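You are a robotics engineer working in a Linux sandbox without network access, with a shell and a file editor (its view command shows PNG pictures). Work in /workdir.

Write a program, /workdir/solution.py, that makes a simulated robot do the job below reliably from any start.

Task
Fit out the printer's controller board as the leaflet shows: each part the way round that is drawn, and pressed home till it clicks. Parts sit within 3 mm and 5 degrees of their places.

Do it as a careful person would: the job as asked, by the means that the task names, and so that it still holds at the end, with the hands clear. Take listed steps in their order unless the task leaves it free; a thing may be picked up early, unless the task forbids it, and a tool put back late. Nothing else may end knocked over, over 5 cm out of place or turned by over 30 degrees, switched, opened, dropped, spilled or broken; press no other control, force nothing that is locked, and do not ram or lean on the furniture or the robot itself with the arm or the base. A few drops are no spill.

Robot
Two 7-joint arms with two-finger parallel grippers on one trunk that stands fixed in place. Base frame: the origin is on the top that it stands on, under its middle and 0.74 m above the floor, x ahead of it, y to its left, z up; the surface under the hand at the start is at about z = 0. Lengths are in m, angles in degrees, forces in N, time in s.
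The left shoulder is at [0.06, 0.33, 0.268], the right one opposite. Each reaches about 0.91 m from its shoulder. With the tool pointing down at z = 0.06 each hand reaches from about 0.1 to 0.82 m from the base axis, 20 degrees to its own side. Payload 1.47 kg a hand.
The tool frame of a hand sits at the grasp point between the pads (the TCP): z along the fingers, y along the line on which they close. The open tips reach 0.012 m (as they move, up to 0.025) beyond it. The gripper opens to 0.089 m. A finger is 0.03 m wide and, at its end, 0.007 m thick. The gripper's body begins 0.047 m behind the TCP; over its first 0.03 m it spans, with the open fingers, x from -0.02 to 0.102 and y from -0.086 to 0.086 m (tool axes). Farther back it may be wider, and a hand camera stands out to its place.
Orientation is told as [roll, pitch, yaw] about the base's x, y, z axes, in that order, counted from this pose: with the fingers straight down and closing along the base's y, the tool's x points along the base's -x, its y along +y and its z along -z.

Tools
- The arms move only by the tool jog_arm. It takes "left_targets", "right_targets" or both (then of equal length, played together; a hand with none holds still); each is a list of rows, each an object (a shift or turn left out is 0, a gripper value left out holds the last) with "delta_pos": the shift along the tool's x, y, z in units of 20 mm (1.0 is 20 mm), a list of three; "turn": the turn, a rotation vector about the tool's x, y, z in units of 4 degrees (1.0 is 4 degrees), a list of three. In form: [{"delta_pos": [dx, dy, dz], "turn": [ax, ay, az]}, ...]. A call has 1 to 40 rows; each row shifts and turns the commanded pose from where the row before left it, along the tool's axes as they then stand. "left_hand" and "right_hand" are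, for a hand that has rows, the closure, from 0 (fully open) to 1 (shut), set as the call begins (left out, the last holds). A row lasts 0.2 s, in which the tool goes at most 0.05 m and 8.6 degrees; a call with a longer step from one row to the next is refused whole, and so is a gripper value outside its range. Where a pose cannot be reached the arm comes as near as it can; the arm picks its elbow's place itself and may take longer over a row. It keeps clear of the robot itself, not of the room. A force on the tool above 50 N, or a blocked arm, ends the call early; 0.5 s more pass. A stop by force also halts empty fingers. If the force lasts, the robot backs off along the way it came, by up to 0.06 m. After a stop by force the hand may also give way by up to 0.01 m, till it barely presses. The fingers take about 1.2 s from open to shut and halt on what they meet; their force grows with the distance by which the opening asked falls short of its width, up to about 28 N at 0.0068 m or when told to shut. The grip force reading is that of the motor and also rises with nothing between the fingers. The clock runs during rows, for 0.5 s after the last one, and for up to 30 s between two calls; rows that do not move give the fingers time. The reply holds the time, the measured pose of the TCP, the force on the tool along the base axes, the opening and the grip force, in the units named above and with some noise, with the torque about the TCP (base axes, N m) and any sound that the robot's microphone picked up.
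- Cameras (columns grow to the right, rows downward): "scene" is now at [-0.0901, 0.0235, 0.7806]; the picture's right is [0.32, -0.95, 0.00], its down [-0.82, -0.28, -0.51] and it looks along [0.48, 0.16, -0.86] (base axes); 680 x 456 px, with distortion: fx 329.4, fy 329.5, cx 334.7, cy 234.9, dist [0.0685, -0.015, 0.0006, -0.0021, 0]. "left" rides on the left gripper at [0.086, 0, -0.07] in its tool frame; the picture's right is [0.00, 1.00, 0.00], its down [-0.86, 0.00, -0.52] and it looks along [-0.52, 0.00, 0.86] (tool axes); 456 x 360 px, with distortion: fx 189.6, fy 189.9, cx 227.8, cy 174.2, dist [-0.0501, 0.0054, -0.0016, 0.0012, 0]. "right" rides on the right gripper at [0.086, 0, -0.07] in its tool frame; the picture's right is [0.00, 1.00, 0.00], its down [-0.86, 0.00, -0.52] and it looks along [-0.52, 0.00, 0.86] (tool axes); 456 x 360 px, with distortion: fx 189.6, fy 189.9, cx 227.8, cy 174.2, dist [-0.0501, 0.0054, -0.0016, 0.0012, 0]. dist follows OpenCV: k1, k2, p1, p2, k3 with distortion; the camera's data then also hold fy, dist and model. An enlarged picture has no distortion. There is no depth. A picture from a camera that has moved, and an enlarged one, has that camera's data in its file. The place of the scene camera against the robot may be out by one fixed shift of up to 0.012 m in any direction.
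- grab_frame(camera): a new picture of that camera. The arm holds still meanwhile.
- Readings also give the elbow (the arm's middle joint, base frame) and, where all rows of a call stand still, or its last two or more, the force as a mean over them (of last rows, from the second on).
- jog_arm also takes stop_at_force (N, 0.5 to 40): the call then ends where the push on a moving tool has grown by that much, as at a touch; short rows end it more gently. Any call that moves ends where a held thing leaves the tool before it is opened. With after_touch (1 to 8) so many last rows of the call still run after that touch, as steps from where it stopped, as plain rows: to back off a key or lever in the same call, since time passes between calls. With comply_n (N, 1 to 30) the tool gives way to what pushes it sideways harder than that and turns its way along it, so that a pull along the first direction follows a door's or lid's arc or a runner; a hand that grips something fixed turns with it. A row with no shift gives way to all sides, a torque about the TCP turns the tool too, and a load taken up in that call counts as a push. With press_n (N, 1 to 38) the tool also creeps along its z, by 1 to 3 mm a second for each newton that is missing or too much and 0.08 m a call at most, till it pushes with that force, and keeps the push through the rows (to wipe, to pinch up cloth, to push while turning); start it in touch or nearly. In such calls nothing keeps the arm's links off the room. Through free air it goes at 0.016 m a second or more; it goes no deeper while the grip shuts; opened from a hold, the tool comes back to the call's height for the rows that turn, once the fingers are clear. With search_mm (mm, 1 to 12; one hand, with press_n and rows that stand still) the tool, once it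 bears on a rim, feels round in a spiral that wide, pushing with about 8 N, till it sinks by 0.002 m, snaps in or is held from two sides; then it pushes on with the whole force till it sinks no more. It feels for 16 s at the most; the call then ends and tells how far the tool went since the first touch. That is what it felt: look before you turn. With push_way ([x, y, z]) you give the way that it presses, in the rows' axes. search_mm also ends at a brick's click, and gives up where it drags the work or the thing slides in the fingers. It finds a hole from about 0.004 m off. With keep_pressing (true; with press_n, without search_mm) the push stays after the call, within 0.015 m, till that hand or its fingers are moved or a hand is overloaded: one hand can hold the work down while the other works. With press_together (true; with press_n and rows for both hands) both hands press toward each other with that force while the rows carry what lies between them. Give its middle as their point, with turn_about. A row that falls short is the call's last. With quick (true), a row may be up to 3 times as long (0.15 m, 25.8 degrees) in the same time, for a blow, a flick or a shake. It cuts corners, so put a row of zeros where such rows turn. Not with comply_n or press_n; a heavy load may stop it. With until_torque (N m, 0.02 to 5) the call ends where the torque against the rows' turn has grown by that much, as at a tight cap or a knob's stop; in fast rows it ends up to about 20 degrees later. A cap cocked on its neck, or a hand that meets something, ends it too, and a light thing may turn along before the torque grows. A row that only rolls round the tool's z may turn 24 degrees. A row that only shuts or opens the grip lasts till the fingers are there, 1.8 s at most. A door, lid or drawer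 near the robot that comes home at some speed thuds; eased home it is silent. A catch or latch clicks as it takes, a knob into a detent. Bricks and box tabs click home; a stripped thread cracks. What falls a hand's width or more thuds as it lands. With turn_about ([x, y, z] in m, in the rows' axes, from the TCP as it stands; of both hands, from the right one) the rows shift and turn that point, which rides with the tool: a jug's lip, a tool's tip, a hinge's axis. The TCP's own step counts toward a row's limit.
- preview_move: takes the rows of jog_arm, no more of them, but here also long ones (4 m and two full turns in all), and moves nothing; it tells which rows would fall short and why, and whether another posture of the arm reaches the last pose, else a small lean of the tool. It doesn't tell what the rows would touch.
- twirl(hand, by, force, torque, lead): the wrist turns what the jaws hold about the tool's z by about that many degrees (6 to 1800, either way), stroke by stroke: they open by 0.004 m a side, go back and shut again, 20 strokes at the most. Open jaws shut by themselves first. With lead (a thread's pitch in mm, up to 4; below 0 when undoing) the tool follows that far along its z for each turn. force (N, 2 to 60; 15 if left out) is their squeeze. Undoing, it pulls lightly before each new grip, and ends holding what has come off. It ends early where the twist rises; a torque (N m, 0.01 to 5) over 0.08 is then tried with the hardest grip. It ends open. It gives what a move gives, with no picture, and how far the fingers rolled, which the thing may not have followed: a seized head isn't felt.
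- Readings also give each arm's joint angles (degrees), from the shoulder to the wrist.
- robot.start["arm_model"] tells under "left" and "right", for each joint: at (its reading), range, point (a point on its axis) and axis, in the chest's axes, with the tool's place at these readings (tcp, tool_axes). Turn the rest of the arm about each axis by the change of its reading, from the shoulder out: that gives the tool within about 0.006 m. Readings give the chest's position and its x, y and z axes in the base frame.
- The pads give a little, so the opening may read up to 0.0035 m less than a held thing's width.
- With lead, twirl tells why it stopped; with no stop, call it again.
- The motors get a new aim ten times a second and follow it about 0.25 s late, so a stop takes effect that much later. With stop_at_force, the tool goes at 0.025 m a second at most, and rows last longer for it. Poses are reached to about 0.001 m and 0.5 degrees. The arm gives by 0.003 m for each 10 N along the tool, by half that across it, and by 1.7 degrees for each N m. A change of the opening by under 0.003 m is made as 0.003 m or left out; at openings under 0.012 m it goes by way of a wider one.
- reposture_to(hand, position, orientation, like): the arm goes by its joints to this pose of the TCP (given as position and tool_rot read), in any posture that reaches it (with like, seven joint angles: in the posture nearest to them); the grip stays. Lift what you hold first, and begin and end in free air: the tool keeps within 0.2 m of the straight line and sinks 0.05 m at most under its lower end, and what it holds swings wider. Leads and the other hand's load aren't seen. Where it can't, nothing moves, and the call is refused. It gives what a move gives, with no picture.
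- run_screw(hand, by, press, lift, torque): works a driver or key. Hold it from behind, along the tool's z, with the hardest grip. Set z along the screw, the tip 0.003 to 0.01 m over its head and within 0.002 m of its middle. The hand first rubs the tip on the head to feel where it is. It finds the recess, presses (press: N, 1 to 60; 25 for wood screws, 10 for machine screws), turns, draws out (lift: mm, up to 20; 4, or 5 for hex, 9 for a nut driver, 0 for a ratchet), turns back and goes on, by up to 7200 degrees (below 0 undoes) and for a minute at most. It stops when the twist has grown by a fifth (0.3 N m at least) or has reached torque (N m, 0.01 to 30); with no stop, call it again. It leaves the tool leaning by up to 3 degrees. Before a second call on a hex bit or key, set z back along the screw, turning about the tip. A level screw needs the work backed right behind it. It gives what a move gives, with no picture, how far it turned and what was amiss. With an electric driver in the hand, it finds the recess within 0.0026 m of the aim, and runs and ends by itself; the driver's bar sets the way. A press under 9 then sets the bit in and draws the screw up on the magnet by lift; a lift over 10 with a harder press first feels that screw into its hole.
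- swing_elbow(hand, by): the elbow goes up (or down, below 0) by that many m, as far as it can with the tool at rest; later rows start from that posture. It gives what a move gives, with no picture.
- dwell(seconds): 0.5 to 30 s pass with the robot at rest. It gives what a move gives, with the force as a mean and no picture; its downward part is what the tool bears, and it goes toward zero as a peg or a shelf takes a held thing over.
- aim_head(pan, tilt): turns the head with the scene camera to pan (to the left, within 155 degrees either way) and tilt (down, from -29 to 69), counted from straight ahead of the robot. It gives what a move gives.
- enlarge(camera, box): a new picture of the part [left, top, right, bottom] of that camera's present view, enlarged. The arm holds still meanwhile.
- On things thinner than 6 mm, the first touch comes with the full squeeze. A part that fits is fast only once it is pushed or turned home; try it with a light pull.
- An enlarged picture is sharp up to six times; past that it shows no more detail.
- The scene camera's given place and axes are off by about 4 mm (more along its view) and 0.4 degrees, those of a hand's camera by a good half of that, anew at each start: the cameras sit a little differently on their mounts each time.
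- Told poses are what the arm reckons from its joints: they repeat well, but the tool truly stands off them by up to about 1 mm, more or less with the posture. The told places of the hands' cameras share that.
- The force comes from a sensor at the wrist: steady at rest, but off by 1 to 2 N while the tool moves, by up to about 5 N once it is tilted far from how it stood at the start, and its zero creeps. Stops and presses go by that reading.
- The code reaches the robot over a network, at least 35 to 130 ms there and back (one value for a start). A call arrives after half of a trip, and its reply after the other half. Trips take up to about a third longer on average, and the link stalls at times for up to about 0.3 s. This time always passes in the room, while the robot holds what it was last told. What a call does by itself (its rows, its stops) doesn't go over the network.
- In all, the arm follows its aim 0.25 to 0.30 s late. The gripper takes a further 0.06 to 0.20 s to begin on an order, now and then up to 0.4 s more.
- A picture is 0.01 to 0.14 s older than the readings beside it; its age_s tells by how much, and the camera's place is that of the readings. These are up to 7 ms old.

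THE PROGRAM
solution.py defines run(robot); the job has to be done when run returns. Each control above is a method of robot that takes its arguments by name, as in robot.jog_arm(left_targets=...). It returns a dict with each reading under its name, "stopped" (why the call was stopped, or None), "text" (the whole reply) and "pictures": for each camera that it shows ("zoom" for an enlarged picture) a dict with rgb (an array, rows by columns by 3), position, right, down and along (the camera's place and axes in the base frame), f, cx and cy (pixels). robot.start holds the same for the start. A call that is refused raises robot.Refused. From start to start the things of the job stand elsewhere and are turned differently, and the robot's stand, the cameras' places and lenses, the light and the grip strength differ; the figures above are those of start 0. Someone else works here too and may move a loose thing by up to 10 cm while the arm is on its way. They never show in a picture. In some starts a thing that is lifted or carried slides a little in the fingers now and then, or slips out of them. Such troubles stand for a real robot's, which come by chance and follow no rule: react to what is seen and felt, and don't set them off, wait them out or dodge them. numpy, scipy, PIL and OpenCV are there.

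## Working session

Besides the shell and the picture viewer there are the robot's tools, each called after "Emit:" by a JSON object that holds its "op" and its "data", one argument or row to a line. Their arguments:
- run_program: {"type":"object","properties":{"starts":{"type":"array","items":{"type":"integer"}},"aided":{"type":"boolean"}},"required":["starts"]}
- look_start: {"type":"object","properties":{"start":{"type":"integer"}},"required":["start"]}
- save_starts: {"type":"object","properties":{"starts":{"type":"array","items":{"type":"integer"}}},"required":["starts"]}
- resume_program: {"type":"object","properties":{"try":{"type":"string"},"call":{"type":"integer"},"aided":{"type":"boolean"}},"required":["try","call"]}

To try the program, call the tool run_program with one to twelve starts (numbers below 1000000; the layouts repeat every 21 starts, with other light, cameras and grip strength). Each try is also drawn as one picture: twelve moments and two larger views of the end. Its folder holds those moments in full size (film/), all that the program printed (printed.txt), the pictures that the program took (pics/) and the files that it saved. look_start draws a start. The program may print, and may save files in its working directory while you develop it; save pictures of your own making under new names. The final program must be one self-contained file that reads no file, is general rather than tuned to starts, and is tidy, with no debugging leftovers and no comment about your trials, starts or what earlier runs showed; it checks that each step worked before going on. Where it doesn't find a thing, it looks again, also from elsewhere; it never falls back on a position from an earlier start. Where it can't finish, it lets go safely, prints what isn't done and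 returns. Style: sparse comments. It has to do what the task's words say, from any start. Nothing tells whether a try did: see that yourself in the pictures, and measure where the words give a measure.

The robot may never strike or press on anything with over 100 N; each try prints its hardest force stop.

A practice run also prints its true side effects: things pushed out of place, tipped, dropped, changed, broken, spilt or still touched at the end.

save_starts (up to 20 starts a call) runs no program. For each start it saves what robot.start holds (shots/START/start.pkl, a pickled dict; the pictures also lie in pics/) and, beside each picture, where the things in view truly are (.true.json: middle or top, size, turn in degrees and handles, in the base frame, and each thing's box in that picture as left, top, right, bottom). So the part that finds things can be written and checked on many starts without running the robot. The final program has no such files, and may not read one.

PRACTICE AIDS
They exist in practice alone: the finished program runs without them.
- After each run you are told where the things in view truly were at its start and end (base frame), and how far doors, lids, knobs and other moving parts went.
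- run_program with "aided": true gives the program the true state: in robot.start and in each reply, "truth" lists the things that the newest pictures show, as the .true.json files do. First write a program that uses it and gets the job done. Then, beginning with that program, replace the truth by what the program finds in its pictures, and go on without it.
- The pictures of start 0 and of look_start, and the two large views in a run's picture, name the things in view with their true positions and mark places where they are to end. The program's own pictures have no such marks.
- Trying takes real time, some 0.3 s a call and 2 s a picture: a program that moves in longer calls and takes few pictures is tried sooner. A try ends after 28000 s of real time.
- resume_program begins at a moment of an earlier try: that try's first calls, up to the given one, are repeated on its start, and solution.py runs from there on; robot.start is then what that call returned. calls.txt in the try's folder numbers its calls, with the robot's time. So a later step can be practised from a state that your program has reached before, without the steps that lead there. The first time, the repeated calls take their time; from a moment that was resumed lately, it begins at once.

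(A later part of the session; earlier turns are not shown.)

View /workdir/tmp/a.jpg

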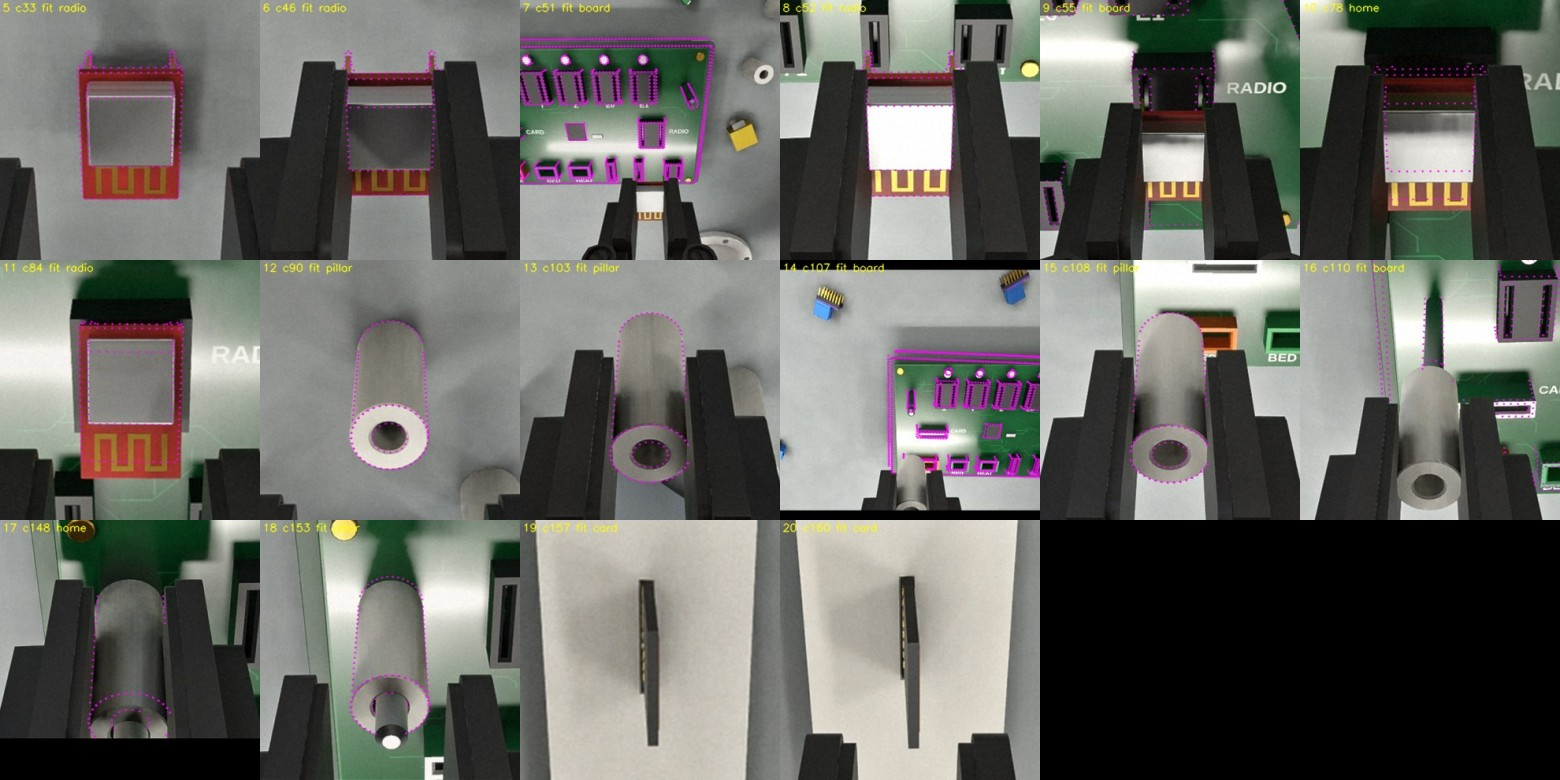

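```bash
cd /workdir && ls && wc -l src/*.py
```

```text
ba.py
ba2.py
build.py
core.py
devhead.py
dv.py
kin.py
lib0.py
mosaic.py
pics
rect.py
runs
shots
showtrue.py
solution.py
src
start0
survey.py
t1.py
t10.py
t11.py
t12.py
t13.py
t14.py
t2.py
t3.py
t4.py
t5.py
t6.py
t7.py
t8.py
t9.py
tmp
vs.py
x1.py
x2.py
x3.py
x4.py
   88 src/a_head.py
   73 src/b_kin.py
  118 src/c_shapes.py
  134 src/d_things.py
  307 src/e_vision.py
  158 src/f_space.py
  207 src/g_rig.py
   56 src/h_find.py
  187 src/i_plan.py
   54 src/j_look.py
   78 src/k_skills.py
 1460 total
```

```bash
cd /workdir && cat src/a_head.py src/b_kin.py src/c_shapes.py
```

```text
"""Fits out the printer's controller board as its leaflet shows."""
import collections
import functools
import itertools

import cv2
import numpy as np
from scipy.spatial.transform import Rotation

MM = 0.001
X, Y, Z = np.eye(3)


# ---------------------------------------------------------------- geometry

def rot(axis, deg):
    """Rotation (or a stack of them) about the x, y or z axis, given as 0, 1 or 2."""
    a = np.radians(deg)
    c, s = np.cos(a), np.sin(a)
    i, j = (axis + 1) % 3, (axis + 2) % 3
    R = np.zeros(np.shape(a) + (3, 3))
    R[..., axis, axis] = 1
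    R[..., i, i], R[..., j, j], R[..., i, j], R[..., j, i] = c, c, -s, s
    return R


def pose(R=np.eye(3), p=(0, 0, 0)):
    T = np.zeros(np.broadcast_shapes(np.shape(R)[:-2], np.shape(p)[:-1]) + (4, 4))
    T[..., :3, :3], T[..., :3, 3], T[..., 3, 3] = R, p, 1
    return T


def inv(T):
    Rt = np.swapaxes(T[..., :3, :3], -1, -2)
    return pose(Rt, -(Rt @ T[..., :3, 3:])[..., 0])


def apply(T, pts):
    return np.asarray(pts) @ np.swapaxes(T[..., :3, :3], -1, -2) + (T[..., None, :3, 3] if T.ndim > 2 else T[:3, 3])


def shifted(T, d):
    return pose(T[..., :3, :3], T[..., :3, 3] + d)


def flat(x, y, yaw, z=0.0):
    return pose(rot(2, yaw), np.stack(np.broadcast_arrays(x, y, z), -1))


def norm(v):
    return np.sqrt(np.einsum('...i,...i', v, v))


def unit(v):
    return v / (norm(v)[..., None] + 1e-12)


def angle(Ta, Tb):
    c = ((Ta[..., :3, :3] * Tb[..., :3, :3]).sum((-1, -2)) - 1) / 2
    return np.degrees(np.arccos(np.clip(c, -1, 1)))


def gap(Ta, Tb):
    return norm(Ta[..., :3, 3] - Tb[..., :3, 3])


def heading(T):
    return np.degrees(np.arctan2(T[1, 0], T[0, 0]))


def wrap(deg):
    return (deg + 180) % 360 - 180


def between(Ta, Tb, f):
    turn = Rotation.from_matrix(Ta[:3, :3].T @ Tb[:3, :3]).as_rotvec()
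    f = np.asarray(f, float)[:, None]
    return pose(Ta[:3, :3] @ Rotation.from_rotvec(f * turn).as_matrix(), Ta[:3, 3] + f * (Tb[:3, 3] - Ta[:3, 3]))


def grid(*axes):
    return np.stack(np.meshgrid(*axes, indexing='ij'), -1).reshape(-1, len(axes))


def corners(lo, hi):
    return grid(*np.transpose([lo, hi]))


# ---------------------------------------------------------------- arm kinematics

HANDS = ('left', 'right')
SHOULDER = {'left': np.array([0.06, 0.33, 0.268]), 'right': np.array([0.06, -0.33, 0.268])}
SIGN = {'left': np.array([-1, 1, -1, 1, -1, 1, -1]), 'right': np.ones(7)}
LOW = np.array([-175, -116, -175, -3, -175, -95, -175.0])
HIGH = np.array([175, 118, 175, 181, 175, 178, 175.0])
UPPER, FORE, WRIST = np.array([[0.0525, 0, 0.293], [-0.0775, 0, 0.3425], [-0.076, 0, 0.097]])
TOOL, OPEN = 0.1498, 0.0887
DOWN = np.diag([-1.0, 1.0, -1.0])


def frames(hand, q):
    """Axes and origins of the seven links and of the tool, for one or many postures."""
    q = np.asarray(q, float) * SIGN[hand]
    R, p = np.eye(3), np.broadcast_to(SHOULDER[hand], q.shape[:-1] + (3,))
    out = []
    for i, step in enumerate((None, None, None, UPPER, FORE, None, WRIST)):
        if step is not None:
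            p = p + R @ step
        R = R @ rot(1 if i % 2 else 2, q[..., i])
        out.append(pose(R, p))
    return out + [pose(R @ rot(2, 180), p + R[..., 2] * TOOL)]


def forward(hand, q):
    return frames(hand, q)[-1]


def postures(hand, T, rolls=np.arange(-168, 169, 4.0), margin=6):
    """All joint solutions for the tool pose T, one family for each angle of the last joint."""
    q7 = np.repeat(rolls, 2) * SIGN[hand][6]
    R6 = T[:3, :3] @ rot(2, 180 - q7)
    d = T[:3, 3] - T[:3, 2] * TOOL - R6 @ WRIST - SHOULDER[hand]
    a, b = norm(UPPER), norm(FORE)
    bend = (norm(d) ** 2 - a * a - b * b) / (2 * a * b)
    q4 = np.degrees(np.arccos(np.clip(bend, -1, 1)) + np.arctan2(UPPER[0], UPPER[2]) - np.arctan2(FORE[0], FORE[2]))
    E = rot(1, q4)
    v, d = unit(UPPER + E @ FORE), unit(d)
    dl = np.einsum('nji,nj->ni', R6, d)
    c = (v * E[:, :, 2]).sum(1) / np.hypot(dl[:, 0], dl[:, 2] + 1e-12)
    q6 = np.degrees(np.arctan2(-dl[:, 0], dl[:, 2]) + np.tile([1, -1], len(rolls)) * np.arccos(np.clip(c, -1, 1)))
    R5 = R6 @ rot(1, -q6)
    n, m = unit(np.cross(d, R5[:, :, 2])), unit(np.cross(v, E[:, :, 2]))
    R3 = np.stack([d, n, np.cross(d, n)], 2) @ np.stack([v, m, np.cross(v, m)], 1)
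    spin = np.swapaxes(R3 @ E, 1, 2) @ R5
    q1, q3, q5 = np.degrees([np.arctan2(R3[:, 1, 2], R3[:, 0, 2]), np.arctan2(R3[:, 2, 1], -R3[:, 2, 0]),
                             np.arctan2(spin[:, 1, 0], spin[:, 0, 0])])
    q2 = np.degrees(np.arccos(np.clip(R3[:, 2, 2], -1, 1)))
    q = np.stack([q1, q2, q3, q4, q5, q6, q7], 1)[(np.abs(bend) < 0.99) & (np.abs(c) < 1)]
    q = np.concatenate([q, q * [1, -1, 1, 1, 1, 1, 1] + [180, 0, 180, 0, 0, 0, 0]]) * SIGN[hand]
    q = (q - (LOW + HIGH) / 2 + 180) % 360 - 180 + (LOW + HIGH) / 2
    return q[((q > LOW + margin) & (q < HIGH - margin)).all(1)]


def follow(hand, q, path):
    """The postures along tool poses, by the least joint motion from q; None if it can't follow."""
    out = []
    for T in path:
        for _ in range(8):
            F = frames(hand, q)
            err = np.r_[T[:3, 3] - F[7][:3, 3], Rotation.from_matrix(T[:3, :3] @ F[7][:3, :3].T).as_rotvec()]
            if norm(err) < 3e-4:
                break
            axes = np.array([f[:3, 1 if i % 2 else 2] for i, f in enumerate(F[:7])]) * SIGN[hand][:, None]
            J = np.hstack([np.cross(axes, F[7][:3, 3] - np.array(F[:7])[:, :3, 3]), axes]).T
            q = q + np.degrees(J.T @ np.linalg.solve(J @ J.T + 1e-5 * np.eye(6), err))
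        else:
            return None
        if (q < LOW + 2).any() or (q > HIGH - 2).any():
            return None
        out.append(q)
    return np.array(out)


# ---------------------------------------------------------------- shapes (given in mm)

HUES = {'blue': (210, 28), 'green': (138, 28), 'orange': (23, 13), 'yellow': (50, 14), 'red': (2, 14),
        'purple': (265, 28), 'gold': (42, 16)}
COLOURS = list(HUES) + ['black', 'white', 'metal', 'lacquer']


def span(v):
    return v if isinstance(v, tuple) else (-v / 2, v / 2)


def box(colour, x, y, z, at=(0, 0), bevel=0.0):
    """A box; each extent is a centred size or (low, high). One without thickness is a marking."""
    lo, hi = np.sort([span(x), span(y), span(z)]).T + np.array([*at, 0.0])
    return colour, lo * MM, hi * MM, np.broadcast_to(bevel, 3) * MM


def disc(colour, width, z, at=(0, 0)):
    return box(colour, width, width, z, at)[:3] + (None,)


def spaced(lo, hi, step):
    n = max(1, int(round((hi - lo) / step)))
    return lo + (np.arange(n) + 0.5) * (hi - lo) / n


def box_samples(lo, hi, bevel, step):
    """Edge points (place, direction, the two normals, bevel, smooth) and surface points (place, normal, area)."""
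    E, edges, faces = np.eye(3), [], []
    thin = np.flatnonzero(hi == lo)
    for a, b, c in ((0, 1, 2), (1, 2, 0), (2, 0, 1)):
        for s, t in itertools.product((-1, 1), repeat=2):
            n, m = s * E[b], t * E[c]
            if len(thin):
                facing = E[thin[0]] * np.sign(lo[thin[0]])
                if facing @ (n + m) <= 0:
                    continue
            base, corner = (lo + hi) / 2 + (n + m) * ((hi - lo) / 2 - bevel[a]), max(bevel[b], bevel[c])
            if hi[a] - lo[a] > step / 2:
                for u in spaced(lo[a] + corner, hi[a] - corner, step):
                    edges.append([*np.where(E[a], u, base), *E[a], *(facing if len(thin) else n),
                                  *(facing if len(thin) else m), bevel[a], 0])
        us, vs = (spaced(lo[i], hi[i], max(1.5 * step, (hi - lo)[i] / 14)) for i in (b, c))
        area = (hi - lo)[b] * (hi - lo)[c] / len(us) / len(vs)
        for s, w in ((-1, lo[a]), (1, hi[a])):
            if area and not (len(thin) and s * w < 0):
                faces += [[*(w * E[a] + u * E[b] + v * E[c]), *(s * E[a]), area] for u in us for v in vs]
    return edges, faces


def disc_samples(lo, hi, step):
    r, mid, edges, faces = (hi - lo)[0] / 2, (lo + hi) / 2 * (1, 1, 0), [], []
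    n = max(10, int(2 * np.pi * r / step))
    tall = hi[2] > lo[2]
    heights = spaced(lo[2], hi[2], 1.5 * step)
    for R in rot(2, np.arange(n) * 360 / n):
        out, rim = R[:, 0], mid + r * R[:, 0]
        edges.append([*(rim + hi[2] * Z), *R[:, 1], *(out if tall else Z), *Z, 0, 0])
        if tall:
            edges.append([*(rim + lo[2] * Z), *R[:, 1], *out, *-Z, 0, 0])
            edges += [[*(mid + h * Z), *Z, *(rot(2, 180 / n) @ out), *(rot(2, -180 / n) @ out), r, 1] for h in heights]
            faces += [[*(rim + h * Z), *out, 2 * np.pi * r * (hi - lo)[2] / n / len(heights)] for h in heights]
    spots = grid(*[spaced(-r, r, min(1.5 * step, r))] * 2, [0])
    spots = spots[norm(spots) < r]
    for s, h in ((1, hi[2]), (-1, lo[2]))[:1 + tall]:
        faces += [[*(mid + p + h * Z), *(s * Z), np.pi * r * r / len(spots)] for p in spots]
    return edges, faces


class Shape:
    """A thing as boxes and discs, with points along its edges and over its surface."""

    def __init__(self, step, *solids):
        self.step = step * MM
        edges, faces, bounds = [], [], []
        for i, (colour, lo, hi, bevel) in enumerate(solids):
            e, f = disc_samples(lo, hi, self.step) if bevel is None else box_samples(lo, hi, bevel, self.step)
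            edges += [row + [i] for row in e]
            faces += [row + [COLOURS.index(colour), i] for row in f]
            trim = (hi - lo) * (0.07, 0.07, 0) if bevel is None else 0.3 * np.maximum(np.roll(bevel, 1), np.roll(bevel, 2))
            bounds.append((lo + trim, hi - trim + 1e-9))
        self.edges, self.faces, self.bounds = np.array(edges), np.array(faces), np.array(bounds)
        self.lo, self.hi = np.min([s[1] for s in solids], 0), np.max([s[2] for s in solids], 0)
        self.middle, self.radius = (self.lo + self.hi) / 2, norm(self.hi - self.lo) / 2
        self.rough = Shape(self.radius / 14 / MM, *solids) if self.radius > 20 * self.step else self

    def hides(self, pts, eye, own=None):
        """Which points (own axes) lie behind one of the solids, seen from the eye."""
        near, far = np.float32(0), np.float32(1)
        for p, ray, (lo, hi) in zip(np.float32(pts.T)[..., None], np.float32(eye - pts + 1e-12).T[..., None], np.float32(self.bounds.T)):
            a, b = (lo - p) / ray, (hi - p) / ray
            near, far = np.maximum(near, np.minimum(a, b)), np.minimum(far, np.maximum(a, b))
        hit = near <= far
        if own is not None:
            hit[np.arange(len(pts)), own.astype(int)] = False
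        return hit.any(1)

    def outline(self, eye):
        """The edge points that the eye sees, and their directions."""
        e = self.edges
        view = unit(eye - e[:, :3])
        a, b = (e[:, 6:9] * view).sum(1), (e[:, 9:12] * view).sum(1)
        keep = np.where(e[:, 13] > 0, a * b < 0, np.maximum(a, b) > 0.05)
        e, view, rim = e[keep], view[keep], (a * b < 0)[keep]
        out, side = unit(e[:, 6:9] + e[:, 9:12]), unit(np.cross(e[:, 3:6], view))
        pts = e[:, :3] + e[:, 12:13] * np.where(rim[:, None], side * np.sign((side * out).sum(1))[:, None], out)
        keep = ~self.hides(pts + 3e-5 * out, eye, e[:, 14])
        return pts[keep], e[keep, 3:6]

    def surface(self, eye):
        """The surface points that the eye sees, their apparent areas and colours."""
        f = self.faces
        facing = (f[:, 3:6] * unit(eye - f[:, :3])).sum(1)
        f, facing = f[facing > 0.05], facing[facing > 0.05]
        keep = ~self.hides(f[:, :3] + 1e-5 * f[:, 3:6], eye, f[:, 8])
        return f[keep, :3], (f[:, 6] * facing)[keep], f[keep, 7].astype(int)
```

```bash
cd /workdir && cat src/d_things.py
```

```text
# ---------------------------------------------------------------- the things of the job

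def headers(gauge):
    pins = [box('gold', 0.9, 0.9, (0, 6), (x, (i - 3.5) * 2.54)) for x in (-gauge, gauge) for i in range(8)]
    return pins + [box('black', 2.5, 20.3, (6, 8.5), (x, 0)) for x in (-gauge, gauge)]


def terminal(colour, width):
    levers = [box('metal', 3, 3, (21, 22), (x, y)) for x in spaced(0.5 - width / 2, width / 2 - 0.5, 5) for y in (-4.5, 4.5)]
    return [box(colour, width - 2.4, 7.8, (0, 7), bevel=(0.6, 0.6, 0)), box(colour, width, 14, (7, 21), bevel=0.6), *levers]


def socket(colour, at, size, top, mouth, slots=(0,)):
    return [box(colour, *size, (PCB, top), at)] + [box('black', *mouth, (top + 0.02,) * 2, (at[0] + x, at[1])) for x in slots]


def board():
    solids = [box('metal', 208, 122, (0, 29.5)), box('metal', 220, 134, (29.5, 32), bevel=(0, 0, 6)),
              box('lacquer', 212, 126, (PCB - 1.6, PCB)), box('black', 15.6, 15.6, (PCB, 43.3), (-4, -5))]
    for x in range(-56, 57, 28):
        solids += socket('black', (x, 35), (19.4, 24.3), 50.8, (3, 20.7), (-6.35, 6.35))
        solids.append(disc('metal', 6, (PCB, 48.8), (x, 55)))
    solids += socket('black', (62, -5), (21.9, 24.3), 50.8, (3, 20.7), (-7.6, 7.6))
    solids += socket('metal', (-66, -5), (29.7, 7.9), 54.5, (25.9, 4.1))
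    solids += socket('orange', (-76, -43), (34.6, 13.8), 51.3, (30.9, 9.8))
    for x in (-36, -5):
        solids += socket('green', (x, -43), (19.5, 13.8), 51.3, (15.8, 9.8))
    for x in (24, 50):
        solids += socket('black', (x, -43), (8.1, 20.9), 50.7, (3, 16.6))
    solids += socket('black', (82, -43), (16.8, 17.7), 50.7, (3, 14), (-5, 5))
    return solids + [disc('black', 6, (PCB, 86.5), (x, 35)) for x in (-88, 88)]


def bridge():
    solids = [box('orange', 198, 46, (0, 7.5), bevel=(0, 0, 7))]
    for side in (-1, 1):
        solids += [box('black', 39.7, 39.7, (7.5, 17.7), (42 * side, 0), (0, 0, 2.6)),
                   disc('yellow', 14, (17.75, 17.75), (42 * side, 0)), disc('black', 6.6, (7.52, 7.52), (88 * side, 0))]
    return solids


def leaflet():
    drawings = [(-137, 215, 75, 38), (2, 213, 75, 36), (138, 213, 75, 36), (-140, 124, 75, 36), (-14, 126, 105, 46),
                (140, 120, 70, 32), (-135, 34, 62, 28), (0, 42, 85, 36), (135, 30, 115, 42)]
    cells = [box('white', 135, 87.5, (2.05, 2.05), (x, y)) for x, y in ((-135.5, 49.5), (135.5, 49.5), (0, 137), (-135.5, 224.5), (135.5, 224.5))]
    return [box('white', 426, (0, 300), (0, 2)), box('orange', 112, 22, (2.1, 2.1), (135, 63)), *cells,
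            *[box('green', w, h, (2.1, 2.1), (x, y)) for x, y, w, h in drawings]]


def holder():
    slots = [box('black', 1.3, 15, (9.62, 9.62), (x, 0)) for x in (-55, -5.5)]
    return [box('white', 144, 44, (0, 9.6)), box('black', 24, 2.1, (9.6, 36), (46.5, 0)), *slots]


def resting(shape, up, lean=0.0, lift=0.0):
    """The pose in which that axis of the shape points up and its middle is over the origin."""
    R = {'z': np.eye(3), '-z': rot(0, 180), 'x': rot(1, -90 + lean), '-x': rot(1, 90 - lean),
         'y': rot(0, 90 - lean), '-y': rot(0, -90 + lean)}[up]
    low = min((corners(lo, hi) @ R[2]).min() for lo, hi in shape.bounds)
    return pose(R, -R @ shape.middle * (1, 1, 0) + (lift * MM - low) * Z)


class Kind:
    """A kind of thing. turns: in how many turns about its z it looks alike; ups: the axes that may point up as it lies,
    with a semicolon before the unusual ones. For the parts, in mm: seats: their places on the board, home: the height
    of their foot there, entry: the same as they first touch, tops: how far up the part the finger tips may stay to fit
    it, waist: how far up a second hand may hold it.
    """

    def __init__(self, name, shape, colour, turns, ups, lean=0.0, seats=(), home=0.0, entry=0.0, tops=(), waist=0.0):
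        self.name, self.shape, self.colour, self.turns = name, shape, colour, turns
        self.usual, self.rests = ([resting(shape, up, lean * ('x' in up)) for up in some.split()]
                                  for some in (ups.split(';')[0], ups.replace(';', '')))
        self.seats = [pose(p=np.array([x, y, home]) * MM) for x, y in seats]
        self.count, self.large = max(1, len(seats)), shape.radius > 0.05
        self.travel, self.tops, self.waist = (entry - home) * MM, np.array(tops) * MM, waist * MM
        self.alike = flat(0, 0, np.arange(turns) * 360 / turns)


PCB = 41.0
DRIVER = Kind('driver', Shape(1.3, *headers(6.35), box('purple', 15.2, 20.3, (8.5, 10.1)),
                              box('blue', 13.4, (-3.1, 9.9), (10.1, 23)), disc('metal', 4.4, (10.1, 12.3), (0, -6.5))),
              'blue', 1, 'x -x; z y -y -z', -3, [(x, 35) for x in range(-56, 57, 28)], 44.8, 50.8, [13.8], 10.8)
RADIO = Kind('radio', Shape(1.3, *headers(7.6), box('red', 18, (-17, 11), (8.5, 10.1)), box('metal', 14.5, (-5.5, 9), (10.1, 15))),
             'red', 1, 'z; x -x -z -y', 0, [(62, -5)], 44.8, 50.8, [7.5, 11], 9)
CARD = Kind('card', Shape(1.5, box('black', 24, 2.1, (0, 32)), box('white', 19, (-1.07, -1.07), (10, 22)),
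                          box('orange', 19, (-1.07, -1.07), (22, 29))),
            'black', 1, 'y -y', 0, [(-66, -5)], 44.5, 54.5, [19], 15)
NARROW = Kind('narrow terminal', Shape(1.3, *terminal('green', 16)), 'green', 2, 'y; z x -z', 0, [(-36, -43), (-5, -43)],
              44.3, 51.3, [14.5], 12)
WIDE = Kind('wide terminal', Shape(1.5, *terminal('orange', 31)), 'orange', 2, 'y; z x -z', 0, [(-76, -43)],
            44.3, 51.3, [14.5], 12)
FUSE = Kind('fuse', Shape(1.1, box('blue', 4, 18, (6.5, 16.5)), box('blue', 5, 19.1, (16.5, 18.8)),
                          *[box('metal', 0.8, 5.2, (0, 6.5), (0, y)) for y in (-4.6, 4.6)]),
            'blue', 2, 'x; y -z', 4, [(24, -43), (50, -43)], 44.2, 50.7, [14.3], 12.3)
RELAY = Kind('relay', Shape(1.5, box('yellow', 16, 23, (7, 31), bevel=1), *[box('metal', 0.8, 12, (0, 7), (x, 0)) for x in (-5, 5)]),
             'yellow', 2, 'x; z y -z', 0, [(82, -43)], 43.7, 50.7, [19], 15.5)
PILLAR = Kind('pillar', Shape(1.2, disc('metal', 14.6, (0, 36)), disc('white', 14.6, (36.02, 36.02)), disc('black', 6.6, (36.05, 36.05))),
              'white', 12, 'z; x', 0, [(-88, 35), (88, 35)], PCB, 88, [23], 19)
BRIDGE = Kind('fan bridge', Shape(3.0, *bridge()), 'orange', 2, 'z', 0, [(0, 35)], PCB + 36, 88, [1.5])
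BOARD = Kind('board', Shape(2.5, *board()), 'green', 1, 'z')
HOLDER = Kind('holder', Shape(3.0, *holder()), 'white', 1, 'z')
LEAFLET = Kind('leaflet', Shape(16.0, *leaflet()), 'white', 1, 'z')
LEAFLET.usual = LEAFLET.rests = [pose(rot(0, 60), (0, -0.075, 0.002))]
STEPS = [DRIVER, RADIO, CARD, NARROW, WIDE, RELAY, FUSE, PILLAR, BRIDGE]
CARD_SLOT = pose(p=(0.0465, 0, 0.004))


class Thing:
    """One thing at the pose T; seat is its place on the board once it is fitted."""

    def __init__(self, kind, T):
        self.kind, self.shape, self.T, self.seat = kind, kind.shape, T, None

    @property
    def middle(self):
        return apply(self.T, self.shape.middle)


def tip_reach(width):
    """How far the finger tips stand beyond the TCP at this opening."""
    return np.sqrt(0.0549 ** 2 - ((width - 0.0176) / 2) ** 2) - 0.0296


@functools.lru_cache(64)
def fingers(width):
    tip, half, solids = tip_reach(width) / MM, width / MM / 2, []
    for s in (-1, 1):
        solids += [box('black', 29.1, (s * half, s * (half + 1.83)), (tip - 37.6, tip - 0.6), bevel=(0, 2.8, 0)),
                   box('black', 32.1, (s * (half + 1.83), s * (half + 6.83)), (tip - 38.6, tip), bevel=(0, 3.3, 0)),
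                   box('black', 17.4, (s * (half + 6.83), s * (half + 13.5)), (tip - 38.6, tip - 9.4), bevel=(0, 4, 0))]
    return Shape(1.2, *solids)
```

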